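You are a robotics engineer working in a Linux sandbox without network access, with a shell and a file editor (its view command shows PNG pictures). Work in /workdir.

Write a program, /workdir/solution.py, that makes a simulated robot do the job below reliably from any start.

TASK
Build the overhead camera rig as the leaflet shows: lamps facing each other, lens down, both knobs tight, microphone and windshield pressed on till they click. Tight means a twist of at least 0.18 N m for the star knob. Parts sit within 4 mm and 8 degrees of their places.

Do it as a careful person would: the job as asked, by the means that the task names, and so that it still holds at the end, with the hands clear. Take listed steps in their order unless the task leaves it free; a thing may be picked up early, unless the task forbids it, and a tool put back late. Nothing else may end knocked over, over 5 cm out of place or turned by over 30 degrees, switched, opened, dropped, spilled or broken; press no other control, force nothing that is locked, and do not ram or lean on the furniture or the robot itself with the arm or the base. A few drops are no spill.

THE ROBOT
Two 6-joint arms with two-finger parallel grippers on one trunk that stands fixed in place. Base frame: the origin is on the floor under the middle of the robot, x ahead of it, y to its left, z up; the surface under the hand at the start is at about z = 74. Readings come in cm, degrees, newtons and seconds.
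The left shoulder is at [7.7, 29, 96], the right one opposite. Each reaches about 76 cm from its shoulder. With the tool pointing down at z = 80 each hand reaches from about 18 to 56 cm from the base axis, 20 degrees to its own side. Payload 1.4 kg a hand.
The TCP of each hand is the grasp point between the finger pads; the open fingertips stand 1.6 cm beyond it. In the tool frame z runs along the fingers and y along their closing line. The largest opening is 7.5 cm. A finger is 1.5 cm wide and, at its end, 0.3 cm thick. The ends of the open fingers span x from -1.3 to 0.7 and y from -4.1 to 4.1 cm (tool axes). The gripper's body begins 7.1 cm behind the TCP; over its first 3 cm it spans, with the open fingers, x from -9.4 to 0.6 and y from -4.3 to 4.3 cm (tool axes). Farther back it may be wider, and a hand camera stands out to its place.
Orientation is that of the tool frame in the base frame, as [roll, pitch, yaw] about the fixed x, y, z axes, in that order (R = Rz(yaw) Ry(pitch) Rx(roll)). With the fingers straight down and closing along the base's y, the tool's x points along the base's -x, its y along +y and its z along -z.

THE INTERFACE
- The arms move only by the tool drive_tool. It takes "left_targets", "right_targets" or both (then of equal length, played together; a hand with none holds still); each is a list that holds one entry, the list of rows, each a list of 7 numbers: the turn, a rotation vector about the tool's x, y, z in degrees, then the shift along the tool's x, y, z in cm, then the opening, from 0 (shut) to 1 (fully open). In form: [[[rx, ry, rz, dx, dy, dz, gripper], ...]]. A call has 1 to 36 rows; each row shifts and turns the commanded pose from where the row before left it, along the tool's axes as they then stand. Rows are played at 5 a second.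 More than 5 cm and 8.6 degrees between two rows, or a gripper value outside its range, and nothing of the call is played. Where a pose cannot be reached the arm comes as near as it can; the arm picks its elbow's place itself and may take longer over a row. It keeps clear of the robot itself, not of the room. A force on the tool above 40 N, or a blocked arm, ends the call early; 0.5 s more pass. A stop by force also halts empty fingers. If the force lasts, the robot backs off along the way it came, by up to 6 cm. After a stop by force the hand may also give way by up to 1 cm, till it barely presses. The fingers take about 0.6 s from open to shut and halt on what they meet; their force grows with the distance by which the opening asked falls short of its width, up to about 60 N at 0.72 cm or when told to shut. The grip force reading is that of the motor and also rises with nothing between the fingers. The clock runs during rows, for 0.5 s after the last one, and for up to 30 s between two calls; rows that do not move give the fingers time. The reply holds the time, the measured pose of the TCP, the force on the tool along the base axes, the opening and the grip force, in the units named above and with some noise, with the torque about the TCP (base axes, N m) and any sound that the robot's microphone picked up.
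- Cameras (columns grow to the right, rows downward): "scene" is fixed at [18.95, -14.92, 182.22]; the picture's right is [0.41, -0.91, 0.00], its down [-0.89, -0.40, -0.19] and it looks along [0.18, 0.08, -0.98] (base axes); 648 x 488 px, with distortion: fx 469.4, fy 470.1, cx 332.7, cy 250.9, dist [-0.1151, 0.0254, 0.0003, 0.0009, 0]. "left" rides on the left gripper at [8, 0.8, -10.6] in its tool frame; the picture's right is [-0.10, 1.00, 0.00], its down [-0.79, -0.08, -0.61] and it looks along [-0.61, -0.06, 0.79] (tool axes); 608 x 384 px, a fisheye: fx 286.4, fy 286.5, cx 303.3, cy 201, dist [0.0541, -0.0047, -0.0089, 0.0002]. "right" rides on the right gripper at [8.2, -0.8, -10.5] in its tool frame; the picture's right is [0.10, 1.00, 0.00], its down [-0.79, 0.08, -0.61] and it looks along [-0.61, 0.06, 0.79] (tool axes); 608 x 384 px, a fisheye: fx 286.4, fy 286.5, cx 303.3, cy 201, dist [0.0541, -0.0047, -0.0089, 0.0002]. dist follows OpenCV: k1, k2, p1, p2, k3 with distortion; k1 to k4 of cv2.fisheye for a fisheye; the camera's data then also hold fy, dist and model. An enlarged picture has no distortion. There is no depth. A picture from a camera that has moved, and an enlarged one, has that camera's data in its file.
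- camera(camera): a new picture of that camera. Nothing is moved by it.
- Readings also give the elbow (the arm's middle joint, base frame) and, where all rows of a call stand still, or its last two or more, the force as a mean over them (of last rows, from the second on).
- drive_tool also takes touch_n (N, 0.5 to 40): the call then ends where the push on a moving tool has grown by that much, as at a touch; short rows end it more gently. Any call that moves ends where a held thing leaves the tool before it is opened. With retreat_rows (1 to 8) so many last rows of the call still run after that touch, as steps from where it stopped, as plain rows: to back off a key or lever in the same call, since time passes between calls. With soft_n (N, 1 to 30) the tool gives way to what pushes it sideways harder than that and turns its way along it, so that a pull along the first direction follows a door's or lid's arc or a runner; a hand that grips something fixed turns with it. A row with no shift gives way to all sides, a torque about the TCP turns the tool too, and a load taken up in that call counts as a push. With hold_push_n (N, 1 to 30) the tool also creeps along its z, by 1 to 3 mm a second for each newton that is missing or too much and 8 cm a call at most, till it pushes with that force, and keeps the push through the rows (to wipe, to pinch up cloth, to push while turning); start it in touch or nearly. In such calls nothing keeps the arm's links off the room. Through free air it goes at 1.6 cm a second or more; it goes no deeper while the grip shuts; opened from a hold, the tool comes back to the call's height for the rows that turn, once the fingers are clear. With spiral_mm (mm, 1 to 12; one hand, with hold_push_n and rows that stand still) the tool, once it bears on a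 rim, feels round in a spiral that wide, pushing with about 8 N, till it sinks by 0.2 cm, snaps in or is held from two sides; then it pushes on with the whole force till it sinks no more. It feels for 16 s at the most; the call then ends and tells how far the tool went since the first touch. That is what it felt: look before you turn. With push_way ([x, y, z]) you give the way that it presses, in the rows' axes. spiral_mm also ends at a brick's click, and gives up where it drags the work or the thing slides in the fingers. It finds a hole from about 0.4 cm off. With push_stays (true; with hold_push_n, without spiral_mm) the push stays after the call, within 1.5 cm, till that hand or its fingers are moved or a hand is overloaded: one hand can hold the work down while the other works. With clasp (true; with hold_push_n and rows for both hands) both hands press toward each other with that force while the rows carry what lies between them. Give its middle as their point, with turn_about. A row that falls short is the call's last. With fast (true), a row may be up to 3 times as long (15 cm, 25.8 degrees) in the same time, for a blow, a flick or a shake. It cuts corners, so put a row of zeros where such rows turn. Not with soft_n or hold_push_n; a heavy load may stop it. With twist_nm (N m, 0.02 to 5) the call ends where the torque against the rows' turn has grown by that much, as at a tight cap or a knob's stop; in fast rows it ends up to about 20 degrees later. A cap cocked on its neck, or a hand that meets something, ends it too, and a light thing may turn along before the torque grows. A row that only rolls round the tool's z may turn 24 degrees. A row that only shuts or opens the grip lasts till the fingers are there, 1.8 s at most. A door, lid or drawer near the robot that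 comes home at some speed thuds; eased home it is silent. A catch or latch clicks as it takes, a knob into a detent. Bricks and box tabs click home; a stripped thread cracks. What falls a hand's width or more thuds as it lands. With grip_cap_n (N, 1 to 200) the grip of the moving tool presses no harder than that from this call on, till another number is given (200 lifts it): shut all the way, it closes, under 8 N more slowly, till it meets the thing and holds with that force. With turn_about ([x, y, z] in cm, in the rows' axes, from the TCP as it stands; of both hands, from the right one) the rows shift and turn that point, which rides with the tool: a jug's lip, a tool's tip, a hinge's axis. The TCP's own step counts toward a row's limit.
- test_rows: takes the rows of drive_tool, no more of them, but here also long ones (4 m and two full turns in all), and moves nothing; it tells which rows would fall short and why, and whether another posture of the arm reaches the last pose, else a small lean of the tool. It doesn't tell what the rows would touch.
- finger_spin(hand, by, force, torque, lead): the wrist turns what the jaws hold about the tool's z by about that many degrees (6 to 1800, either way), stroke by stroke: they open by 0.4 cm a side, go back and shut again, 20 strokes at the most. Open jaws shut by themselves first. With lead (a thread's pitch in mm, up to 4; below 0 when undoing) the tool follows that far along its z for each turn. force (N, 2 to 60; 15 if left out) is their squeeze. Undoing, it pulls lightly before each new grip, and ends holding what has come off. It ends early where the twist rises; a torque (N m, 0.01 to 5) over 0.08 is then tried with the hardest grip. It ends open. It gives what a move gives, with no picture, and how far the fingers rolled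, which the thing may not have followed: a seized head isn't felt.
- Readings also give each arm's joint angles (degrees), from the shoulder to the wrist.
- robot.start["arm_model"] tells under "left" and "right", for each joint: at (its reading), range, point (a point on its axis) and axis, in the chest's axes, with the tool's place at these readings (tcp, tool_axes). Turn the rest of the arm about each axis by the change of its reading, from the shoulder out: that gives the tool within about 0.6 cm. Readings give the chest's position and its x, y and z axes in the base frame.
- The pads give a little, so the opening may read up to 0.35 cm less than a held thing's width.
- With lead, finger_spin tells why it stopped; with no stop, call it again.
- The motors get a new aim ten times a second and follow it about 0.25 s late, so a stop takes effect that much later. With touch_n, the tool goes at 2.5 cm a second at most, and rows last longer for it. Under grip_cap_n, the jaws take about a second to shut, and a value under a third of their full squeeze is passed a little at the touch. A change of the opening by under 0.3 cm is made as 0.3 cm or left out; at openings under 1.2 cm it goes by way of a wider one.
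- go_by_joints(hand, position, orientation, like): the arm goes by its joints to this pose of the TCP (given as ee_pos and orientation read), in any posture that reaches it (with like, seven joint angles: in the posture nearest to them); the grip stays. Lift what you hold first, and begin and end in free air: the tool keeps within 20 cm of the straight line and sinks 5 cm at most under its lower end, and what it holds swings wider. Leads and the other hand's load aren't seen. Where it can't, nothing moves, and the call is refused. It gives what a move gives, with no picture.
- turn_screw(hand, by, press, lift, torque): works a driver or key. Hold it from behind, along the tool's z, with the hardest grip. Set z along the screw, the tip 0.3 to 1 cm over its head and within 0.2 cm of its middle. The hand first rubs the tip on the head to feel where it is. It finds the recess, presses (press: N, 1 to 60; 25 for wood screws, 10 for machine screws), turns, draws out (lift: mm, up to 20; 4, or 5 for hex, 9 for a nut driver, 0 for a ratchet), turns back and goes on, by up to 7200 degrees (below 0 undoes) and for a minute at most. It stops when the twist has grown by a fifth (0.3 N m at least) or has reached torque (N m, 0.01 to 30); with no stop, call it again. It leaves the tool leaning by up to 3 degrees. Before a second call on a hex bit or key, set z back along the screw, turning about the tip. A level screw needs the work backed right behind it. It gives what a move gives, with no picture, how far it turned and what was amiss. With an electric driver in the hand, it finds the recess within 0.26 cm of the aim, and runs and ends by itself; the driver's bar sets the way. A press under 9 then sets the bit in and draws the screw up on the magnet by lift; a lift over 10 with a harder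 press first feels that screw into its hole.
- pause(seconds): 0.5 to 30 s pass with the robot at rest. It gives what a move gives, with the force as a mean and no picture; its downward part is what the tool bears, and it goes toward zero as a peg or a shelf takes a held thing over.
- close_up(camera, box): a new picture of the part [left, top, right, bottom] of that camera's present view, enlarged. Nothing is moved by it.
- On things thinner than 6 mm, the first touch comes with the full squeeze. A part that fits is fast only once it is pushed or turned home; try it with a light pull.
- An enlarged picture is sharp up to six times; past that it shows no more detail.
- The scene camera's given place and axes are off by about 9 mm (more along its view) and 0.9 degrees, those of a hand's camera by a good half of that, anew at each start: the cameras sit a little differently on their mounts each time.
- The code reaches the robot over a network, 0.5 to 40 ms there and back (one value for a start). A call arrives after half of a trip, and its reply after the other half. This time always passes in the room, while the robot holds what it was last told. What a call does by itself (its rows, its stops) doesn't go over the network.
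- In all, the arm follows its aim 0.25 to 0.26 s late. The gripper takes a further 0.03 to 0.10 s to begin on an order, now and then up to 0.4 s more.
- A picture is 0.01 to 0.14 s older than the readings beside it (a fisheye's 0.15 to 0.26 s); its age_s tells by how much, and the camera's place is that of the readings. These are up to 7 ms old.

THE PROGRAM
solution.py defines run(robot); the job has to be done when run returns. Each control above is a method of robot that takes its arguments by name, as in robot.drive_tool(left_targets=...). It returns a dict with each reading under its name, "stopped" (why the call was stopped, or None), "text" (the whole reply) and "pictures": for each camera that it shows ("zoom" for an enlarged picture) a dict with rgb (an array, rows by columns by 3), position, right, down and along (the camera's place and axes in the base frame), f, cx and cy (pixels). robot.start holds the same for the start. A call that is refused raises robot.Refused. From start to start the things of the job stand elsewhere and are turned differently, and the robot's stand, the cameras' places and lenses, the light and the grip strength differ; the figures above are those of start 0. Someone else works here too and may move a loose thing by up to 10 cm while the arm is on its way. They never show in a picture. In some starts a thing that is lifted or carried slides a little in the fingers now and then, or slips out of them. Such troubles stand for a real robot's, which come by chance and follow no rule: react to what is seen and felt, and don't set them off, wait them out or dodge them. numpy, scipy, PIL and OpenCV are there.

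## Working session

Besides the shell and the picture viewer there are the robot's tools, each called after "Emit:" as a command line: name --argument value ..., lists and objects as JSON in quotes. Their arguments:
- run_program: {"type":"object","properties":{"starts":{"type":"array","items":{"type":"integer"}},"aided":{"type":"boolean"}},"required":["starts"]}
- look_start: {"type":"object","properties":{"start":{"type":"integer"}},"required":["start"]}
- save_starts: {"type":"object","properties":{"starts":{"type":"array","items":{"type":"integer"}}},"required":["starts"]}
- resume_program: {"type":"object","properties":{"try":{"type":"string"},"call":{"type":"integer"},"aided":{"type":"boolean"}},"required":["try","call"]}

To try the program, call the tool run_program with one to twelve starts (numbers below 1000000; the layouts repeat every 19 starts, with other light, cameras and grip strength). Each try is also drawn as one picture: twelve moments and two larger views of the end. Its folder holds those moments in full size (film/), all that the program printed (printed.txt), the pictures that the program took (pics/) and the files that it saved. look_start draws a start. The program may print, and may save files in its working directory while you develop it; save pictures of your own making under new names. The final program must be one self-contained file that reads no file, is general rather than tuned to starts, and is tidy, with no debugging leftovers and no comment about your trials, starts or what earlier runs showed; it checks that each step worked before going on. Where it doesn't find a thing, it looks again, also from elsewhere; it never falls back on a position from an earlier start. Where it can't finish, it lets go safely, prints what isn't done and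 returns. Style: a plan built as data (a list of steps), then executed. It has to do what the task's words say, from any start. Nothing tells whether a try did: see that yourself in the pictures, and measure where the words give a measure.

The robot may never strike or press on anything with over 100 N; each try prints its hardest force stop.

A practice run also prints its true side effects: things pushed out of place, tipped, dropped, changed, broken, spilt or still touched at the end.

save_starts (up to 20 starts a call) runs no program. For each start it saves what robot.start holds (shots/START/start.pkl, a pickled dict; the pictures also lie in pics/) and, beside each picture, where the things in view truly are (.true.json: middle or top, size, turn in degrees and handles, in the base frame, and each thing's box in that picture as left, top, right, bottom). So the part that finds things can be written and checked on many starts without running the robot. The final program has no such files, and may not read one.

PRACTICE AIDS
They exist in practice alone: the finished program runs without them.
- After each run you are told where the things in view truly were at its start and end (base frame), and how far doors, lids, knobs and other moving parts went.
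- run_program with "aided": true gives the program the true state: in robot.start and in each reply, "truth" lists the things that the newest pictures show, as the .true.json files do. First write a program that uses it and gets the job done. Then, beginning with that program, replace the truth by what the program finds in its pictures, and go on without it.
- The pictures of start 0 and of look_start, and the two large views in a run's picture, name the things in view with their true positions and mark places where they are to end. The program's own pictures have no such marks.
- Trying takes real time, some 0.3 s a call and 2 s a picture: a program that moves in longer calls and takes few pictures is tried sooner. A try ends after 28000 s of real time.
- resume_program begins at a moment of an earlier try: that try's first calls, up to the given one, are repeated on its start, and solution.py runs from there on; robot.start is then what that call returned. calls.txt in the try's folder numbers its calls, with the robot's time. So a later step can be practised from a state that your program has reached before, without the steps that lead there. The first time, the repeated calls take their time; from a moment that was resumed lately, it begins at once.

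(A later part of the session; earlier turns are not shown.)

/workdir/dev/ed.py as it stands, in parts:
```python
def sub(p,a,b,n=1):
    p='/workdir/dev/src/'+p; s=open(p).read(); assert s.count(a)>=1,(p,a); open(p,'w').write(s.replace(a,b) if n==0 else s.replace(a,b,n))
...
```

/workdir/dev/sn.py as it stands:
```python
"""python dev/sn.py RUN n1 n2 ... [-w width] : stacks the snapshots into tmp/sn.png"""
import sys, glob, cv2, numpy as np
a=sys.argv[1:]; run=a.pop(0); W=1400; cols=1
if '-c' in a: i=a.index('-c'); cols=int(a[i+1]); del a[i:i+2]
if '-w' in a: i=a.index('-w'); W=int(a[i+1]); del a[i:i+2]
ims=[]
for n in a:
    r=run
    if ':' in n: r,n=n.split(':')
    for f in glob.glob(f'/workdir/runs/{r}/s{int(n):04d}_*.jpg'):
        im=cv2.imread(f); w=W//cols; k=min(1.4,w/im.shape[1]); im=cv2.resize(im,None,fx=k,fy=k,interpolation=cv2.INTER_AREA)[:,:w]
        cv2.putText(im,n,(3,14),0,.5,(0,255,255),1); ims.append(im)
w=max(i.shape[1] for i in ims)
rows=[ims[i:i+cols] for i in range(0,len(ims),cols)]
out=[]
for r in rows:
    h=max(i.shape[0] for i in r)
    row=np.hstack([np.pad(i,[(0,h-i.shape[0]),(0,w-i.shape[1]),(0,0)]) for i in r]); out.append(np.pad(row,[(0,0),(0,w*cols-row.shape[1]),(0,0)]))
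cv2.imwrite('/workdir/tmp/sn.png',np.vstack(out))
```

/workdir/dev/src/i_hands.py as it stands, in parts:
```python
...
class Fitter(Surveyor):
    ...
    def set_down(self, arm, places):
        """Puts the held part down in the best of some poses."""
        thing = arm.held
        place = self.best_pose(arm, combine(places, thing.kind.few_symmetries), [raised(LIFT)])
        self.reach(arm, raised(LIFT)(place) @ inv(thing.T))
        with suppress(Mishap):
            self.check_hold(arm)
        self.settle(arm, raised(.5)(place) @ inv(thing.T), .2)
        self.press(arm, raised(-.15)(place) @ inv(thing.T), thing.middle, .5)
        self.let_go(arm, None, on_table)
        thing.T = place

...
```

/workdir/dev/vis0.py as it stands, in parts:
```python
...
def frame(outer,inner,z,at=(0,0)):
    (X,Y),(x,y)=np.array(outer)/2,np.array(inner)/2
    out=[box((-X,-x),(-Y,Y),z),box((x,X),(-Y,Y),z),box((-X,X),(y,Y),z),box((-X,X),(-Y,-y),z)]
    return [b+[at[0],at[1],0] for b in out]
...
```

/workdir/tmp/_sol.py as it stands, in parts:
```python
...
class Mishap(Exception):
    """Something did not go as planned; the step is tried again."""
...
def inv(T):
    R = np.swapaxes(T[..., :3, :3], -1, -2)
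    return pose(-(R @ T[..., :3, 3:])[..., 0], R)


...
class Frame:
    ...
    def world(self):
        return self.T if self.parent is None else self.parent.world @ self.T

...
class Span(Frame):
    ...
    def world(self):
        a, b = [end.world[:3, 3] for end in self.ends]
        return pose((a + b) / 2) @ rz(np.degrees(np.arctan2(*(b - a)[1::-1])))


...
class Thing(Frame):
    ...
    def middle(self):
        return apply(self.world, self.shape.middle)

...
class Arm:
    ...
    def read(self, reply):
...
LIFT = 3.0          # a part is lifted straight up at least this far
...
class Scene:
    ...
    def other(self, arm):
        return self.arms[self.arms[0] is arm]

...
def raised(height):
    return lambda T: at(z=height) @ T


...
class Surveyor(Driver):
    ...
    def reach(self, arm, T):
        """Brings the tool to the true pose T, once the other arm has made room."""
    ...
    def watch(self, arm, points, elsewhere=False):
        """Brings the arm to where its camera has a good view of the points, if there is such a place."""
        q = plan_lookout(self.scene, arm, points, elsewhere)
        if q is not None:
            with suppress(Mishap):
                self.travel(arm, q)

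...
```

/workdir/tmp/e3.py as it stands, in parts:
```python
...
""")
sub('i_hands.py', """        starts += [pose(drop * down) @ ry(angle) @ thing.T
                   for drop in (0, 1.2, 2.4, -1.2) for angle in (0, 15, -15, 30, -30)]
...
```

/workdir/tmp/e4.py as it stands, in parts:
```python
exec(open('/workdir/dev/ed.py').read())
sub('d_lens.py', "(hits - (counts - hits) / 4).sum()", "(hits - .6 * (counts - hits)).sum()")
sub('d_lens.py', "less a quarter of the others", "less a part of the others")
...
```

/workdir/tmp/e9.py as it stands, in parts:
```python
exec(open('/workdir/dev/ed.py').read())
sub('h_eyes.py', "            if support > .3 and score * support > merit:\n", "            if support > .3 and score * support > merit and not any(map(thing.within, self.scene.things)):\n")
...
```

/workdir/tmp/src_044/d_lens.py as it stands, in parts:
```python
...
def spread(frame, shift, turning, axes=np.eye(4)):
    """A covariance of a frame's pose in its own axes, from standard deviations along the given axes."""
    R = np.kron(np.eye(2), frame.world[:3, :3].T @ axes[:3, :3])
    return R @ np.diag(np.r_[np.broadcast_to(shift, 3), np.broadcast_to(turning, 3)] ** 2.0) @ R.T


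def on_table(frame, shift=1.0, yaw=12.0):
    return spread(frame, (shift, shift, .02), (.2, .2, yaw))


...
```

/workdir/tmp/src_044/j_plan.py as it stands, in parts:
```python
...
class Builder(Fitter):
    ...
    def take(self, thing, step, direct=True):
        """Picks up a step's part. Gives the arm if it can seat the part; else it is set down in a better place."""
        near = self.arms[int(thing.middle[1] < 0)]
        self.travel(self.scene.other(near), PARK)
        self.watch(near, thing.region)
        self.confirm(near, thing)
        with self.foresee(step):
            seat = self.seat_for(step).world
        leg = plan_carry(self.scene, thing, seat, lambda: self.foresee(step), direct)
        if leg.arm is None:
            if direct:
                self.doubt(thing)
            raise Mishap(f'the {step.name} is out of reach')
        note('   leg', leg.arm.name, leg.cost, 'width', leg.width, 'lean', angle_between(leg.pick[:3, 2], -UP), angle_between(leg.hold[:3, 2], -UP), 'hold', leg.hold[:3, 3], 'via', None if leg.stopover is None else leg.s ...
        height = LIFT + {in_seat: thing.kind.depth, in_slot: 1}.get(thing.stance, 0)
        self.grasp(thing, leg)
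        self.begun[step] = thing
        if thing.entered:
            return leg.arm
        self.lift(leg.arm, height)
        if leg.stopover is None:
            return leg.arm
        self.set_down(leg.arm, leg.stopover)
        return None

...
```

View /workdir/tmp/kn.png

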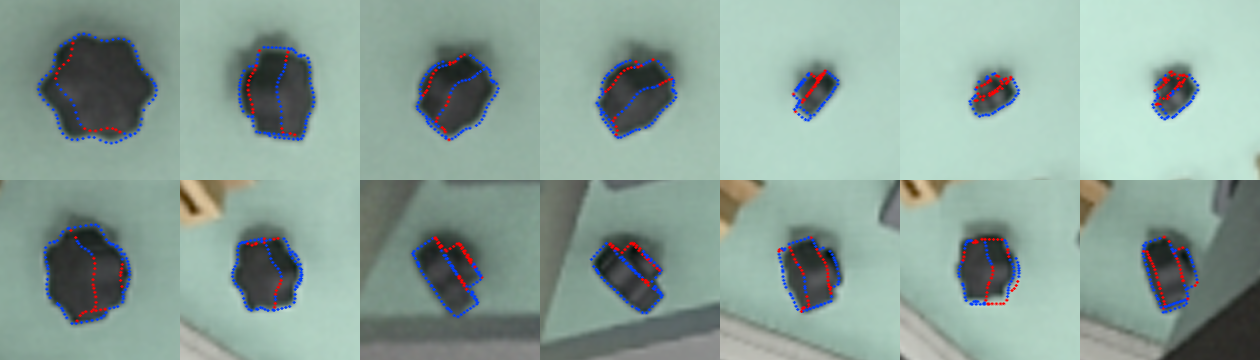

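```bash
cd /workdir && export OMP_NUM_THREADS=1 && grep -n "on_table(" dev/src/*.py; python - <<'E'
exec(open('/workdir/dev/ed.py').read())
sub('d_lens.py', """def on_table(frame, shift=1.0, yaw=12.0):
    return spread(frame, (shift, shift, .02), (.2, .2, yaw))
""", """def on_table(frame):
    \"\"\"A thing that rests aslant may rock.\"\"\"
    height, tilt = (.15, 8) if .3 < abs(frame.world[2, 2]) < .9 else (.02, .2)
    return spread(frame, (1, 1, height), (tilt, tilt, 12))
""")
E
python dev/refind.py 044_start305:1096 044_start305:1143 & python dev/refind.py 044_start320:712 044_start320:895; wait; ls dev/trial.py; cat dev/resume.txt; ls runs/044_start305/cp* runs/044_start320/cp* runs/044_start301/cp* | tr '\n' ' '; cat runs/044_start301/printed.txt | cut -c1-100
```

```text
dev/src/d_lens.py:189:def on_table(frame, shift=1.0, yaw=12.0):
044_start320 712 5s star knob [ 60.4 -21.1] s0.88 0.74 | star knob [ 60.36 -21.15] 0.65 2
044_start305 1096 7s lean 0.47 [36.63 48.03 75.18] [-0.56 -0.21  0.8 ] | star knob [36.8 47.5] s0.92 0.66 | star knob [36.84 47.47] 0.6 3
044_start320 895 4s star knob [ 60.3 -21.3] s0.90 0.70 | star knob [ 60.29 -21.28] 0.63 2
044_start305 1143 4s star knob [36.8 47.4] s0.96 0.72 | star knob [36.83 47.43] 0.7 2
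/workdir/runs/036_start180/cp_349.pkl
runs/044_start301/cp_157.pkl runs/044_start301/cp_178.pkl runs/044_start301/cp_213.pkl runs/044_start301/cp_248.pkl runs/044_start301/cp_265.pkl runs/044_start301/cp_340.pkl runs/044_start301/cp_371.pkl runs/044_start301/cp_387.pkl runs/044_start301/cp_444.pkl runs/044_start301/cp_475.pkl runs/044_start301/cp_495.pkl runs/044_start301/cp_529.pkl runs/044_start301/cp_549.pkl runs/044_start301/cp_590.pkl runs/044_start301/cp_60.pkl runs/044_start301/cp_605.pkl runs/044_start301/cp_661.pkl runs/044_start301/cp_682.pkl runs/044_start301/cp_686.pkl runs/044_start301/cp_708.pkl runs/044_start301/cp_710.pkl runs/044_start301/cp_731.pkl runs/044_start301/cp_732.pkl runs/044_start301/cp_74.pkl runs/044_start305/cp_1054.pkl runs/044_start305/cp_110.pkl runs/044_start305/cp_1101.pkl runs/044_start305/cp_1148.pkl runs/044_start305/cp_1199.pkl runs/044_start305/cp_1251.pkl runs/044_start305/cp_1302.pkl runs/044_start305/cp_1354.pkl runs/044_start305/cp_147.pkl runs/044_start305/cp_172.pkl runs/044_start305/cp_191.pkl runs/044_start305/cp_215.pkl runs/044_start305/cp_229.pkl runs/044_start305/cp_286.pkl runs/044_start305/cp_312.pkl runs/044_start305/cp_331.pkl runs/044_start305/cp_371.pkl runs/044_start305/cp_375.pkl runs/044_start305/cp_435.pkl runs/044_start305/cp_470.pkl runs/044_start305/cp_493.pkl runs/044_start305/cp_525.pkl runs/044_start305/cp_540.pkl runs/044_start305/cp_59.pkl runs/044_start305/cp_598.pkl runs/044_start305/cp_625.pkl runs/044_start305/cp_640.pkl runs/044_start305/cp_706.pkl runs/044_start305/cp_75.pkl runs/044_start305/cp_756.pkl runs/044_start305/cp_774.pkl runs/044_start305/cp_876.pkl runs/044_start305/cp_969.pkl runs/044_start305/cp_983.pkl runs/044_start320/cp_1042.pkl runs/044_start320/cp_1094.pkl runs/044_start320/cp_1147.pkl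 runs/044_start320/cp_1196.pkl runs/044_start320/cp_135.pkl runs/044_start320/cp_173.pkl runs/044_start320/cp_189.pkl runs/044_start320/cp_266.pkl runs/044_start320/cp_297.pkl runs/044_start320/cp_317.pkl runs/044_start320/cp_346.pkl runs/044_start320/cp_364.pkl runs/044_start320/cp_396.pkl runs/044_start320/cp_416.pkl runs/044_start320/cp_451.pkl runs/044_start320/cp_465.pkl runs/044_start320/cp_550.pkl runs/044_start320/cp_581.pkl runs/044_start320/cp_60.pkl runs/044_start320/cp_601.pkl runs/044_start320/cp_648.pkl runs/044_start320/cp_666.pkl runs/044_start320/cp_729.pkl runs/044_start320/cp_77.pkl runs/044_start320/cp_846.pkl runs/044_start320/cp_852.pkl runs/044_start320/cp_901.pkl runs/044_start320/cp_950.pkl runs/044_start320/cp_98.pkl runs/044_start320/cp_996.pkl microphone: the arm was stopped: DROPPED
right lamp: the arm was stopped: DROPPED
left lamp: the arm was stopped: DROPPED
right post: the arm was stopped: DROPPED
right post: the hand has met something
right post: the post cannot be put there as it is held
right post: the post cannot be put there as it is held
right post: the post cannot be put there as it is held
right post: the post cannot be put there as it is held
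right post: the post cannot be put there as it is held
right post: the post cannot be put there as it is held
Not done: right post, left post, cross bar, right knob, left knob, cradle, camerals: cannot access 'dev/trial.py': No such file or directory
```

```bash
cd /workdir && grep -n DROP runs/044_start301/log.txt | cut -c1-90; tail -70 runs/044_start301/log.txt | grep -v "trials\|lash\|checkpoint\|twin" | cut -c1-150
```

```text
70:[72 93s] DROP microphone [ 43.72 -30.38  82.5 ]
71:[74 96s] MISHAP the arm was stopped: DROPPED
214:[263 336s] DROP lamp [ 47.51 -22.64  87.23]
215:[265 339s] MISHAP the arm was stopped: DROPPED
305:[385 499s] DROP lamp [49.9  16.65 81.  ]
306:[387 502s] MISHAP the arm was stopped: DROPPED
464:[603 736s] DROP post [57.53  7.33 91.98]
466:[605 738s] MISHAP the arm was stopped: DROPPED
[653 797s]    measure post [0.72 0.82] 0.71 moved [ 0.01 -0.07 -0.01  0.19 -0.11  0.02] left [ 0.01 -0.16  0.13  0.15 -0.08 -0.03]
[654 800s]       settle [ 0.16 -0.02 -0.42] 0.32 [-3.3  1.   0.3]
[655 801s]    shut 1.92 for 2
[656 803s]    best pose 2.65
[658 809s]    locate left 0.0 [ 0.  0. -0. -0. -0.  0.]
[659 809s]    measure post [0.66 0.  ] 0.66 moved [-5.13  0.05  0.6   0.9  29.97 -0.19] left [0. 0. 0. 0. 0. 0.]
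[660 814s]    >> left hand out of reach, approached as far as the arm can: row 10 (row 10: joint 6 at its end (1 is at the shoulder); short by 0.3 cm 
[660 814s]       settle [ -3.06   6.43 -24.34] 12.73 [-0.9  0.3 18.3]
[661 815s]    >> left hand out of reach, approached as far as the arm can: row 3 (row 3: joint 6 at its end (1 is at the shoulder); short by 1.0 cm an
[661 815s]       blocked [ -1.37   6.66 -25.96] [ 0.5 -1.6  3. ]
[661 815s] MISHAP the hand has met something
[663 818s]    best pose inf
[663 818s]    best pose inf
[682 838s]    rig 0.84 0.59 [ 0.01 -0.01 -0.   -0.    0.    0.08]
[682 838s]    best pose inf
[682 838s]    best pose inf
[682 838s] MISHAP the post cannot be put there as it is held
[683 843s]       relax [ 13.3   34.79 123.26  44.44 151.67 117.54] [-0.09 -0.67 -1.37  2.5  -1.73 -0.2 ] [ 0.01  0.34  0.83 -1.56  2.    0.38] [ 0.   
[684 844s]       relax [ 13.31  35.13 124.09  42.88 153.67 117.92] [ 0.   -0.31 -0.77  1.53 -1.71 -0.28] [-0.04  0.09  1.1  -2.7   2.07 -0.23] [ 0.01 
[686 846s]    best pose inf
[686 846s]    best pose inf
[686 846s] MISHAP the post cannot be put there as it is held
[687 848s]       relax [ 13.25  32.11 124.93  44.44 155.72 117.75] [ 0.03 -0.89 -0.41  0.28 -0.33  0.19] [-0.1   0.09  0.43 -0.58  0.3  -0.33] [ 0.1  
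[689 850s]    best pose inf
[689 850s]    best pose inf
[689 850s]    best pose inf
[689 850s]    best pose inf
[708 870s]    rig 0.84 0.56 [-0.05 -0.01 -0.   -0.    0.   -0.05]
[708 870s]    best pose inf
[708 870s]    best pose inf
[708 870s] MISHAP the post cannot be put there as it is held
[710 876s]    best pose inf
[710 876s]    best pose inf
[710 876s] MISHAP the post cannot be put there as it is held
[712 879s]    best pose inf
[712 879s]    best pose inf
[712 879s]    best pose inf
[712 879s]    best pose inf
[731 898s]    rig 0.86 0.68 [ 0.01 -0.03 -0.    0.    0.    0.  ]
[731 898s]    best pose inf
[731 898s]    best pose inf
[731 898s] MISHAP the post cannot be put there as it is held
[732 903s]    best pose inf
[732 903s]    best pose inf
[732 903s] MISHAP the post cannot be put there as it is held
[733 904s]    best pose inf
[733 904s]    best pose inf
[733 904s]    best pose inf
[733 904s]    best pose inf
[733 904s]    best pose inf
[733 904s]    best pose inf
[733 904s]    best pose inf
[733 904s]    best pose inf
[734 905s]    >> heard: thud
[735 906s]    >> left hand out of reach, approached as far as the arm can: row 1 (row 1: joint 6 at its end (1 is at the shoulder); short by 1.3 cm an
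```

```bash
cd /workdir && export OMP_NUM_THREADS=1 && W=150 dev/br 044_start301 605 660 "post|lean|best"; python dev/sn.py 044_start301 649 653 659; ls runs/044_start301/s06*
```

```text
605 MISHAP the arm was stopped: DROPPED
646 post [57.7 22.7] score 1.00 support .13
646 post [58.1 9.2] score .84 support .83
646 post [58.13 9.16] .7
649 measure post [.75 .76] .61 moved [-.01 -.03 -.06 .25 -.31 -.34]
649 leg left 13.56 width 2 lean 44.63 135.0 hold [-.76 . 7.22] via [34. 29.6 75.]
653 measure post [.72 .82] .71 moved [.01 -.07 -.01 .19 -.11 .02]
655 shut 1.92 for 2
656 best pose 2.65
659 measure post [.66 .] .66 moved [-5.13 .05 .6 .9 29.97 -.19]
runs/044_start301/s0649_post.jpg
runs/044_start301/s0653_post.jpg
runs/044_start301/s0659_post.jpg
```

View /workdir/tmp/sn.png

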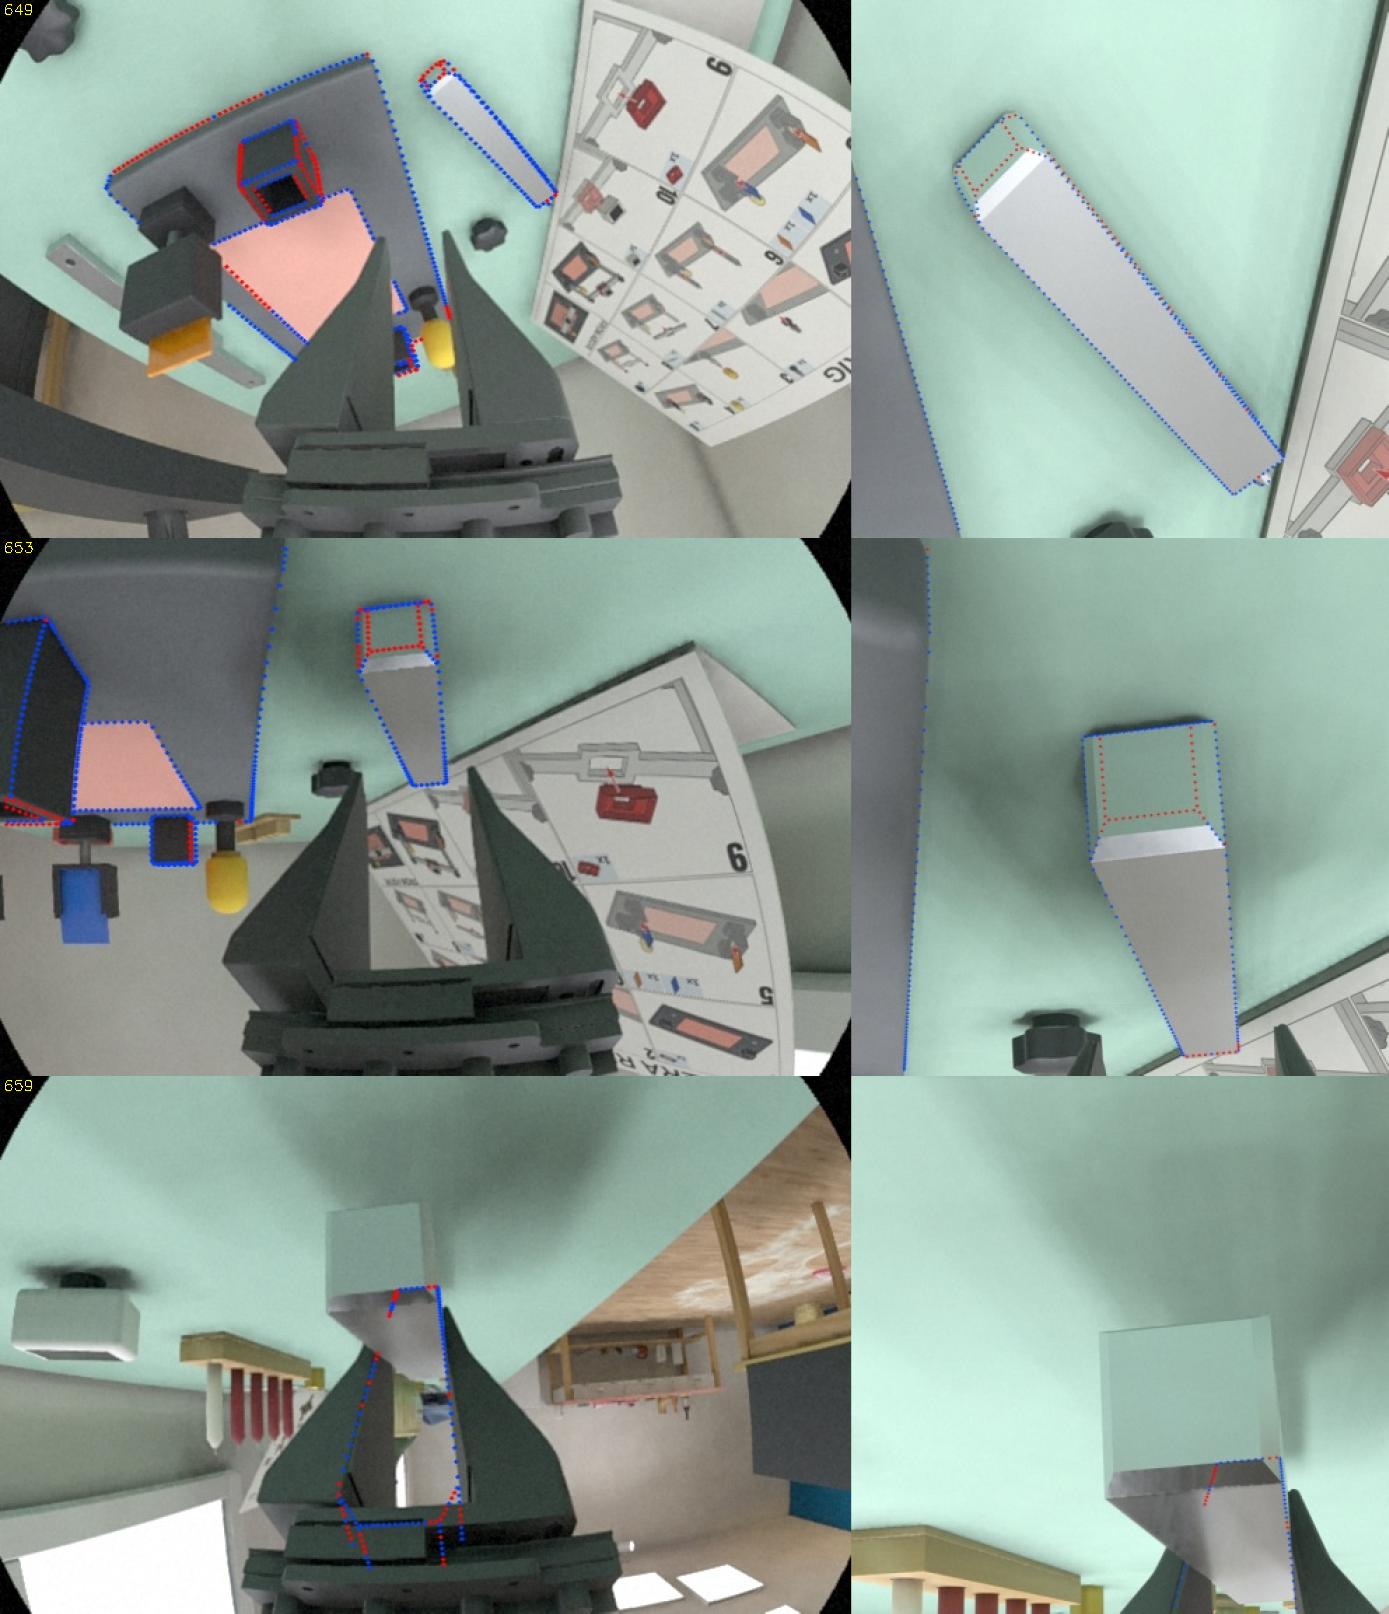

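```bash
cd /workdir && export OMP_NUM_THREADS=1 && grep "^\[659" runs/044_start301/log.txt | cut -c1-170; python - <<'E'
exec(open('/workdir/dev/ed.py').read())
sub('i_hands.py', """        self.reach(arm, raised(LIFT)(place) @ inv(thing.T))
        with suppress(Mishap):
""", """        self.reach(arm, raised(LIFT)(place) @ inv(thing.T))
        self.watch(self.scene.other(arm), thing.region)
        with suppress(Mishap):
""")
E
python dev/build.py; echo /workdir/runs/044_start303/cp_596.pkl > dev/resume.txt
```

```text
[659 809s]       trials [0.62 0.59 0.61 0.58 0.56 0.6  0.59 0.52 0.59 0.48 0.5  0.51 0.47 0.42]
[659 809s]    measure post [0.66 0.  ] 0.66 moved [-5.13  0.05  0.6   0.9  29.97 -0.19] left [0. 0. 0. 0. 0. 0.]
[659 809s]       lash left [  5.22  23.16 130.91  28.3  134.66  97.02] [-0.15  0.25 -0.2   0.3   0.35  0.04] [ 0. -0.  0.  0. -0.  0.] [0. 0. 0. 0. 0. 0.]
```

Emit:
resume_program --try "044_start303" --call 596

```text
start 303: the program ran to its end; ended at 1917 s after 796 calls; force stops 0; side effects: none; picture: runs/045_start303/film.png
truly, at the start (base frame, cm): square post middle [54.6, 17.7, 83.0], turned -70.0 degrees; video lamp middle [36.4, 17.4, 78.0], turned -2.0 degrees; orange filter middle [54.4, -38.8, 77.5], turned -101.0 degrees; square post middle [56.8, 11.5, 83.0], turned -70.0 degrees; video lamp middle [71.3, -18.3, 78.0], turned -33.0 degrees; blue filter middle [55.7, -32.3, 77.5], turned -101.0 degrees; cross bar middle [42.3, -4.6, 74.5], turned -93.0 degrees; camera cradle middle [51.7, -47.7, 75.2], turned -84.0 degrees; little camera middle [53.0, 34.2, 75.9], turned -77.0 degrees; star knob middle [47.7, 24.9, 75.0], turned 85.0 degrees; star knob middle [47.3, 19.4, 75.0], turned -96.0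 degrees; microphone middle [43.2, -34.6, 75.1], turned -78.0 degrees; windshield middle [70.4, -28.8, 75.5], turned -34.0 degrees; post block middle [55.7, 14.6, 75.4], turned -70.0 degrees; filter block middle [55.2, -35.6, 75.1], turned -101.0 degrees; white candle middle [63.0, 45.8, 78.7], turned -90.0 degrees
truly, at the end (base frame, cm): square post middle [58.3, 2.0, 84.0], turned -91.0 degrees; video lamp middle [50.9, 1.0, 79.6], turned 0.0 degrees; orange filter middle [50.9, 0.2, 82.6], turned -179.0 degrees; square post middle [58.3, -24.0, 84.0], turned -91.0 degrees; video lamp middle [50.9, -23.0, 79.6], turned -179.0 degrees; blue filter middle [50.9, -22.2, 82.6], turned -178.0 degrees; cross bar middle [58.2, -11.0, 91.1], turned -90.0 degrees; camera cradle middle [58.3, -11.0, 91.8], turned -89.0 degrees; little camera middle [58.3, -11.0, 92.9], turned 91.0 degrees; star knob middle [58.3, 2.0, 92.6], turned 24.0 degrees; star knob middle [58.3, -24.0, 92.6], turned -120.0 degrees; microphone middle [63.1, -18.0, 78.6], turned -97.0 degrees; windshield middle [63.1, -18.0, 81.3], turned -158.0 degrees; filter block middle [54.7, -35.5, 75.1], turned -101.0 degrees; post block middle [55.3, 14.3, 75.4], turned -70.0 degrees; white candle middle [63.0, 45.8, 78.7], turned -90.0 degrees
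The rig is built.
```

```bash
cd /workdir && awk '{n=substr($1,2)+0} n>=645&&n<=670' runs/045_start303/log.txt | grep -E "settle|straddle|shut|blocked|MISHAP" | cut -c1-120; echo /workdir/runs/044_start305/cp_1054.pkl > dev/resume.txt
```

```text
[653 760s]       settle [ 0.98  0.23 -0.4 ] 0.1 [-1.  -1.7  0.6]
[654 761s]       settle [-0.32 -2.29  1.33] 0.68 [ 1.5  1.5 -0.5]
[654 761s]       straddle [ 0.03  0.25  0.09 -0.62  0.26 -0.05]
[655 763s]       settle [-0.46 -2.88 -1.01] 0.64 [0.  1.8 0.9]
[656 765s]       settle [-0.15 -1.91 -0.93] 0.8 [-0.8  1.6  0.9]
[656 765s]       straddle [-0.05  0.19 -0.08 -0.76 -0.22 -0.13]
[657 766s]    shut 7.12 for 7.05
[667 791s]       settle [1.51 2.74 2.62] 0.95 [ 0.9  0.  -2. ]
[668 792s]       settle [-0.72 -0.51  2.01] 0.31 [ 2.1  1.4 -1.5]
```

Emit:
resume_program --try "044_start305" --call 1054

```text
start 305: the program ran to its end; ended at 1841 s after 293 calls; force stops 0; side effects: none; picture: runs/046_start305/film.png
truly, at the start (base frame, cm): square post middle [46.8, 28.6, 83.0], turned -80.0 degrees; video lamp middle [29.9, 10.1, 78.0], turned 59.0 degrees; orange filter middle [52.2, -36.5, 77.5], turned -99.0 degrees; square post middle [48.0, 22.1, 83.0], turned -80.0 degrees; video lamp middle [35.8, -33.8, 78.0], turned 171.0 degrees; blue filter middle [53.3, -29.9, 77.5], turned -99.0 degrees; cross bar middle [28.8, -11.7, 74.5], turned 107.0 degrees; camera cradle middle [62.0, -26.1, 75.2], turned -170.0 degrees; little camera middle [60.5, 16.8, 75.9], turned 9.0 degrees; star knob middle [32.8, 25.3, 75.0], turned 110.0 degrees; star knob middle [35.7, 31.7, 75.0], turned -144.0 degrees; microphone middle [28.7, -34.7, 75.1], turned 74.0 degrees; windshield middle [42.6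, -36.6, 75.5], turned -9.0 degrees; post block middle [47.4, 25.3, 75.4], turned -80.0 degrees; rig base middle [46.5, -6.0, 76.7], turned -90.0 degrees; filter block middle [52.9, -33.2, 75.1], turned -99.0 degrees
truly, at the end (base frame, cm): square post middle [48.3, 7.0, 84.0], turned -2.0 degrees; video lamp middle [40.9, 6.0, 79.6], turned -1.0 degrees; orange filter middle [40.9, 5.2, 82.6], turned 0.0 degrees; square post middle [48.3, -19.0, 84.0], turned -2.0 degrees; video lamp middle [40.9, -18.0, 79.6], turned 180.0 degrees; blue filter middle [40.9, -17.2, 82.6], turned -2.0 degrees; cross bar middle [48.3, -6.0, 91.1], turned 90.0 degrees; camera cradle middle [48.3, -6.0, 91.8], turned -90.0 degrees; little camera middle [48.3, -6.1, 92.9], turned -90.0 degrees; star knob middle [48.3, -19.0, 92.6], turned -85.0 degrees; star knob middle [48.3, 7.0, 92.6], turned 143.0 degrees; microphone middle [53.1, -13.0, 78.6], turned -120.0 degrees; windshield middle [53.1, -13.0, 81.3], turned -136.0 degrees; post block middle [47.1, 24.9, 75.4], turned -81.0 degrees; filter block middle [53.0, -33.2, 75.1], turned -100.0 degrees; white candle middle [53.0, 50.8, 78.7], turned -90.0 degrees
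The rig is built.
```

```bash
cd /workdir && W=140 dev/br 046_start305 1054 1140 "star knob|lean" | head -30; echo /workdir/runs/044_start320/cp_666.pkl > dev/resume.txt
```

```text
1096 star knob [36.8 47.4] score .93 support .70
1096 star knob [63.3 19.2] score .57 support .60
1096 star knob [36.78 47.4] .39
1099 measure star knob [.84 .61] .84 moved [-.05 -.08 .05 -3.58 1.41 -2.08]
1099 leg left 8.4 width 3.3 lean 13.35 40.0 hold [-.26 . 1.96] via None
1103 measure star knob [.73 .] .73 moved [-.05 .09 .04 .1 .18 .41]
1105 shut 2.72 for 3.3
1112 measure star knob [.76 .75 .91 .77] .76 moved [-.07 .04 -.23 1.29 -2.04 -1.62]
1117 measure star knob [.75 .77 .9 .76] .75 moved [. -. -. .12 -.09 -.08]
```

Emit:
resume_program --try "044_start320" --call 666

```text
start 320: the program crashed; ended at 900 s after 63 calls; force stops 0; side effects: none; picture: runs/047_start320/film.png
truly, at the start (base frame, cm): square post middle [59.2, 27.8, 83.0], turned -98.0 degrees; video lamp middle [50.0, 15.4, 78.0], turned -85.0 degrees; orange filter middle [54.9, -36.5, 77.5], turned -113.0 degrees; square post middle [58.4, 21.3, 83.0], turned -98.0 degrees; video lamp middle [51.7, -49.3, 78.0], turned -143.0 degrees; blue filter middle [57.5, -30.4, 77.5], turned -113.0 degrees; cross bar middle [30.7, -6.6, 74.5], turned 90.0 degrees; camera cradle middle [37.8, -30.4, 75.2], turned -28.0 degrees; little camera middle [51.0, 35.5, 75.9], turned 148.0 degrees; star knob middle [60.2, -8.2, 75.0], turned -133.0 degrees; star knob middle [41.9, 18.2, 75.0], turned 11.0 degrees; microphone middle [38.2, -42.4, 75.1], turned -152.0 degrees; windshield middle [39.3, -51.2, 75.5], turned -148.0 degrees; rig base middle [46.5, -6.0, 76.7], turned -90.0 degrees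; post block middle [58.8, 24.6, 75.4], turned -98.0 degrees; filter block middle [56.3, -33.5, 75.1], turned -113.0 degrees
truly, at the end (base frame, cm): square post middle [48.3, 7.0, 84.0], turned -90.0 degrees; video lamp middle [40.9, 6.0, 79.6], turned 2.0 degrees; orange filter middle [40.9, 5.2, 82.6], turned -177.0 degrees; square post middle [48.3, -19.0, 84.0], turned 0.0 degrees; video lamp middle [40.9, -18.0, 79.6], turned -179.0 degrees; blue filter middle [40.9, -17.2, 82.6], turned -179.0 degrees; cross bar middle [48.2, -5.9, 91.1], turned -90.0 degrees; camera cradle middle [37.8, -30.4, 75.2], turned -28.0 degrees; little camera middle [51.0, 35.5, 75.9], turned 148.0 degrees; star knob middle [59.6, -23.4, 75.3], turned -167.0 degrees; star knob middle [41.9, 18.2, 75.0], turned 11.0 degrees; microphone middle [53.1, -13.0, 78.6], turned -120.0 degrees; windshield middle [53.1, -13.0, 81.3], turned -139.0 degrees; rig base middle [46.5, -6.0, 76.7], turned -90.0 degrees; leaflet middle [76.4, -10.9, 87.3], turned -93.0 degrees; filter block middle [56.1, -33.4, 75.1], turned -112.0 degrees
Traceback (most recent call last):
  File "solution.py", line 2564, in run
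    builder.build()
    ~~~~~~~~~~~~~^^
  File "solution.py", line 2545, in build
    if not self.persist(step.name, self.install, step):
           ~~~~~~~~~~~~^^^^^^^^^^^^^^^^^^^^^^^^^^^^^^^
  File "solution.py", line 2524, in persist
    action(*arguments)
    ~~~~~~^^^^^^^^^^^^
  File "solution.py", line 2478, in install
    arm, kind = self.fetch(step), step.kind
                ~~~~~~~~~~^^^^^^
  File "solution.py", line 2469, in fetch
    if arm := next((arm for arm in self.arms if arm.held is thing), None) or self.take(thing, step):
                                                                             ~~~~~~~~~^^^^^^^^^^^^^
  File "solution.py", line 2422, in take
    self.confirm(near, thing)
    ~~~~~~~~~~~~^^^^^^^^^^^^^
  File "solution.py", line 1942, in confirm
    result = self.measure(things, [thing.region], reaches, [thing.T, *thing.rivals])
  File "solution.py", line 1899, in measure
    priors.update({other: other.stance(other) for other in things[1:] if other.stance})
                                                                         ^^^^^^^^^^^^
AttributeError: 'Frame' object has no attribute 'stance'
```

```bash
cd /workdir && echo /workdir/runs/044_start301/cp_605.pkl > dev/resume.txt
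```

```text
(no output)
```

Emit:
resume_program --try "044_start301" --call 605

```text
start 301: the program ran to its end; ended at 1847 s after 700 calls; force stops 0; side effects: none; picture: runs/048_start301/film.png
truly, at the start (base frame, cm): square post middle [59.2, 27.8, 83.0], turned -98.0 degrees; video lamp middle [50.0, 15.4, 78.0], turned -85.0 degrees; orange filter middle [54.9, -36.5, 77.5], turned -113.0 degrees; square post middle [58.4, 21.3, 83.0], turned -98.0 degrees; video lamp middle [51.7, -49.3, 78.0], turned -143.0 degrees; blue filter middle [57.5, -30.4, 77.5], turned -113.0 degrees; cross bar middle [30.7, -6.6, 74.5], turned 90.0 degrees; camera cradle middle [37.8, -30.4, 75.2], turned -28.0 degrees; little camera middle [51.0, 35.5, 75.9], turned 148.0 degrees; star knob middle [60.2, -8.2, 75.0], turned -133.0 degrees; star knob middle [41.9, 18.2, 75.0], turned 11.0 degrees; microphone middle [38.2, -42.4, 75.1], turned -152.0 degrees; windshield middle [39.3, -51.2, 75.5], turned -148.0 degrees; cork candle holder middle [35.0, 66.5, 75.4], turned -90.0 degrees; white candle middle [53.0, 50.8, 78.7], turned -90.0 degrees; red candle middle [53.0, 54.4, 78.7], turned -90.0 degrees
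truly, at the end (base frame, cm): square post middle [48.3, 7.0, 84.0], turned -92.0 degrees; video lamp middle [40.9, 6.0, 79.6], turned 0.0 degrees; orange filter middle [40.9, 5.2, 82.6], turned -179.0 degrees; square post middle [48.3, -19.0, 84.0], turned 178.0 degrees; video lamp middle [40.9, -18.0, 79.6], turned -179.0 degrees; blue filter middle [40.9, -17.2, 82.6], turned -179.0 degrees; cross bar middle [48.3, -6.0, 91.1], turned -90.0 degrees; camera cradle middle [48.2, -6.1, 91.8], turned -90.0 degrees; little camera middle [48.2, -6.2, 92.9], turned 90.0 degrees; star knob middle [48.3, -19.0, 92.6], turned -50.0 degrees; star knob middle [48.3, 7.0, 92.6], turned -72.0 degrees; microphone middle [53.1, -13.0, 78.6], turned 66.0 degrees; windshield middle [53.1, -13.0, 81.3], turned -102.0 degrees; white candle middle [53.0, 50.8, 78.7], turned -90.0 degrees; filter block middle [56.3, -33.5, 75.1], turned -113.0 degrees; red candle middle [53.0, 54.4, 78.7], turned -90.0 degrees
right post: the post is not seen in the hand
The rig is built.
```

```bash
cd /workdir && export OMP_NUM_THREADS=1 && python - <<'E'
exec(open('/workdir/dev/ed.py').read())
sub('j_plan.py', """        near = self.arms[int(thing.middle[1] < 0)]
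""", """        if any(arm.held for arm in self.arms):
            raise Mishap('another part is still in the hand')
        near = self.arms[int(thing.middle[1] < 0)]
""")
E
python dev/build.py; W=150 dev/br 048_start301 640 760 "measure post|best" | head -40; echo /workdir/runs/044_start320/cp_666.pkl > dev/resume.txt
```

```text
670 measure post [.75 .76] .44 moved [-.01 -.08 -.04 .37 -.1 -.29]
670 leg left 13.36 width 2 lean 44.42 135.0 hold [-.76 . 7.22] via [34. 29.6 75.]
674 measure post [.73 .8] .71 moved [.01 -.04 -.06 .13 -.12 -.01]
676 shut 1.92 for 2
677 best pose 2.65
683 measure post [.85 .9] .56 moved [-.04 -.03 .35 -.17 -.8 -.1]
692 measure post [.9 .85] .81 moved [-.01 -.08 .22 .23 -.12 -.04]
692 leg left 4.42 width 2 lean 29.88 60.0 hold [-.96 . 7.7] via None
696 measure post [.9 .] .9 moved [-.01 .14 -.01 -.04 -.05 -.01]
701 shut 1.93 for 2
702 best pose 1.87
708 measure post [.91 .93] .58 moved [.1 -.02 -.04 .17 .48 .04]
713 measure post [.89 .95] .71 moved [.01 -.01 -.01 -.05 .15 -.01]
718 measure post [.92 .94] .84 moved [-.01 . . .01 .06 .03]
727 measure post [.91 .93] .66 moved [-. . -.01 .08 .55 .03]
738 measure post [.87 .93] .87 moved [-.06 .02 .11 .13 -.06 -.21]
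744 measure post [.91 .91] .78 moved [-.01 .01 .02 .64 .05 -.14]
748 measure post [.9 .94 .87] .9 moved [-.05 .06 .04 .34 .27 -.5]
748 leg left 2.65 width 2 lean 29.42 30.0 hold [-.65 . 10.35] via None
752 measure post [.93 .96 .8] .93 moved [-.01 .01 .03 -.53 -.12 -.1]
754 shut 1.95 for 2
755 best pose .91
```

Emit:
resume_program --try "044_start320" --call 666

```text
start 320: the program ran to its end; ended at 1744 s after 569 calls; force stops 0; side effects: none; picture: runs/049_start320/film.png
truly, at the start (base frame, cm): square post middle [59.2, 27.8, 83.0], turned -98.0 degrees; video lamp middle [50.0, 15.4, 78.0], turned -85.0 degrees; orange filter middle [54.9, -36.5, 77.5], turned -113.0 degrees; square post middle [58.4, 21.3, 83.0], turned -98.0 degrees; video lamp middle [51.7, -49.3, 78.0], turned -143.0 degrees; blue filter middle [57.5, -30.4, 77.5], turned -113.0 degrees; cross bar middle [30.7, -6.6, 74.5], turned 90.0 degrees; camera cradle middle [37.8, -30.4, 75.2], turned -28.0 degrees; little camera middle [51.0, 35.5, 75.9], turned 148.0 degrees; star knob middle [60.2, -8.2, 75.0], turned -133.0 degrees; star knob middle [41.9, 18.2, 75.0], turned 11.0 degrees; microphone middle [38.2, -42.4, 75.1], turned -152.0 degrees; windshield middle [39.3, -51.2, 75.5], turned -148.0 degrees; rig base middle [46.5, -6.0, 76.7], turned -90.0 degrees; post block middle [58.8, 24.6, 75.4], turned -98.0 degrees; filter block middle [56.3, -33.5, 75.1], turned -113.0 degrees
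truly, at the end (base frame, cm): square post middle [48.3, 7.0, 84.0], turned -90.0 degrees; video lamp middle [40.9, 6.0, 79.6], turned 0.0 degrees; orange filter middle [40.9, 5.1, 82.6], turned -179.0 degrees; square post middle [48.3, -19.0, 84.0], turned 0.0 degrees; video lamp middle [40.9, -18.0, 79.6], turned -179.0 degrees; blue filter middle [40.9, -17.2, 82.6], turned -179.0 degrees; cross bar middle [48.3, -5.9, 91.1], turned -90.0 degrees; camera cradle middle [37.8, -30.4, 75.2], turned -28.0 degrees; little camera middle [51.0, 35.5, 75.9], turned 148.0 degrees; star knob middle [57.1, -63.7, 74.7], turned 53.0 degrees; star knob middle [41.9, 18.2, 75.0], turned 11.0 degrees; microphone middle [53.1, -13.0, 78.6], turned -120.0 degrees; windshield middle [53.1, -13.0, 81.3], turned -139.0 degrees; white candle middle [53.0, 50.8, 78.7], turned -90.0 degrees; filter block middle [56.1, -33.4, 75.1], turned -112.0 degrees; red candle middle [53.0, 54.4, 78.7], turned -90.0 degrees
cross bar: another part is still in the hand
right knob: the star knob is no longer where it was
right knob: the star knob is no longer where it was
right knob: the star knob is not seen in the hand
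right knob: the star knob is no longer where it was
right knob: the fingers missed the star knob
right knob: the fingers missed the star knob
right knob: the star knob is no longer where it was
right knob: the right knob is out of reach
Not done: right knob, left knob, cradle, camera
```

```bash
cd /workdir && W=150 dev/br 049_start320 660 1400 "star knob|best" | grep -v score | head -70
```

```text
666 MISHAP another part is still in the hand
712 star knob [60.35 -21.15] .63
715 leg right 4.75 width 5.5 lean 19.95 20.0 hold [.14 . 1.91] via None
721 shut 5.55 for 5.5
722 best pose 1.63
767 measure star knob [.84 .86] .84 moved [.1 .1 -.31 -4.17 -1.17 -1.08]
767 leg right 41.58 width 3.0 lean 19.04 30.0 hold [-. -.35 2.04] via None
771 measure star knob [. .84] .0 moved [. . . . . .]
773 measure star knob [. .85] .0 moved [. . . . . .]
773 MISHAP the star knob is no longer where it was
816 star knob [61.53 -15.66] .51
819 measure star knob [.52 .55] .52 moved [.11 -. -.57 .02 .8 -.03]
821 measure star knob [.56 .54] .54 moved [-.02 -. -.02 -.04 1.15 .02]
821 leg right 46.35 width 3.0 lean 29.62 60.0 hold [-. -.66 1.67] via None
825 measure star knob [.43 .88] .43 moved [.19 -.01 2.77 -179.95 -.07 2.04]
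827 measure star knob [.47 .89] .47 moved [.15 -. 2.77 -. -179.08 -.01]
827 MISHAP the star knob is no longer where it was
870 star knob [61.81 -15.34] .33
873 measure star knob [.58 .55] .43 moved [-.17 .05 2.03 127.19 127.13 -.57]
875 measure star knob [.56 .55] .56 moved [.05 . 2.48 179.9 -.02 -1.37]
875 leg right 52.88 width 3.0 lean 31.48 60.0 hold [-. -.66 1.67] via None
879 measure star knob [.56 .84] .52 moved [-.19 -. .27 . .27 .07]
881 measure star knob [.57 .84] .54 moved [.01 -. . .01 .04 .05]
886 shut 3.1 for 3.0
887 best pose 2.05
893 measure star knob [.37 .7 .9 .85] .35 moved [-.02 -.52 .47 -29.46 -3.07 -2.57]
893 MISHAP the star knob is not seen in the hand
901 measure star knob [.22 .62 .91 .82] .18 moved [.08 -.2 .04 -3.66 2.04 .23]
906 measure star knob [.23 .83 .91 .8] .16 moved [.05 .42 -.14 -4.37 5.09 1.89]
911 measure star knob [.16 .82 .84 .77] .13 moved [.33 -.15 -.25 4.34 -2.25 -3.8]
951 star knob [47.79 -14.95] .38
954 measure star knob [.29 .87] .1 moved [.13 .11 -.17 -8.2 1.69 -6.26]
956 measure star knob [.36 .87] .15 moved [.05 -1. .93 -89.98 56.53 35.58]
956 MISHAP the star knob is no longer where it was
960 measure star knob [.29 .74 .9 .87] .29 moved [.31 .02 .32 -5.24 -2.6 3.11]
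965 measure star knob [.27 .79 .9 .88] .17 moved [.11 .08 -.07 .09 3.65 2.01]
970 measure star knob [.23 .77 .87 .79] .16 moved [-.23 .34 .18 -.15 1.35 -4.41]
1010 star knob [40.98 5.89] .43
1013 measure star knob [.45 .88] .45 moved [-.32 .71 1.07 -178.92 3.07 -.52]
1015 measure star knob [.59 .88] .56 moved [-.62 1.31 -.2 43.63 -28.32 106.23]
1015 leg right 18.84 width 3.3 lean 53.35 35.0 hold [.23 . 2.09] via [36. -48. 74.]
1023 measure star knob [.3 .88] .25 moved [.01 -.07 .33 .61 .02 .02]
1026 shut 4.0 for 3.3
1028 MISHAP the fingers missed the star knob
1030 measure star knob [.06 .76 .85 .77] .06 moved [.27 .39 -.14 -2.74 .1 .09]
1033 measure star knob [.15 .75 .89 .62] .15 moved [.01 .26 .48 -2.92 3.52 .21]
1039 measure star knob [.14 .82 .9 .85] .13 moved [.12 -.07 -.45 -2.06 -.43 .22]
1085 measure star knob [.42 .8] .38 moved [-.02 .05 -.99 .16 -.06 -.]
1089 measure star knob [.74 .83] .47 moved [.36 .23 -.09 -52.46 -50.38 82.13]
1089 leg left 15.93 width 3.3 lean 33.2 10.0 hold [.07 . 2.06] via [28. 8. 74.]
1095 measure star knob [.23 .77] .23 moved [.17 .11 -.05 -.21 -2.78 -6.14]
1098 shut 4.58 for 3.3
1100 MISHAP the fingers missed the star knob
1104 measure star knob [.31 .85 .9 .74] .31 moved [-.08 -.09 .28 -1.68 1.13 -.93]
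1109 measure star knob [.33 .82 .85 .88] .18 moved [-.11 -.24 .43 10.59 -1.7 -.62]
1114 measure star knob [.25 .81 .85 .88] .2 moved [-.42 -.39 -.21 .96 -1.4 .96]
1160 measure star knob [.33 .89] .33 moved [.01 -.64 2.08 -179.94 .58 -.18]
1164 measure star knob [.43 .89] .43 moved [-.14 .07 2.52 154.68 16.46 -.96]
1164 MISHAP the star knob is no longer where it was
1173 measure star knob [.34 .76 .91 .86] .34 moved [-.17 .32 -.27 2.08 2.26 3.89]
1178 measure star knob [.29 .77 .9 .81] .19 moved [-.51 . -.01 2.62 5.01 2.39]
1183 measure star knob [.21 .59 .87 .87] .18 moved [.08 -.15 -.11 2.06 -.29 -2.83]
1223 star knob [49.76 -18.28] .34
1229 measure star knob [.21 .93] .21 moved [1.06 .79 .73 46.03 -59.03 -26.85]
1233 measure star knob [.89 .94] .69 moved [.04 .5 .78 50.54 29.64 -87.96]
1233 MISHAP the right knob is out of reach
```

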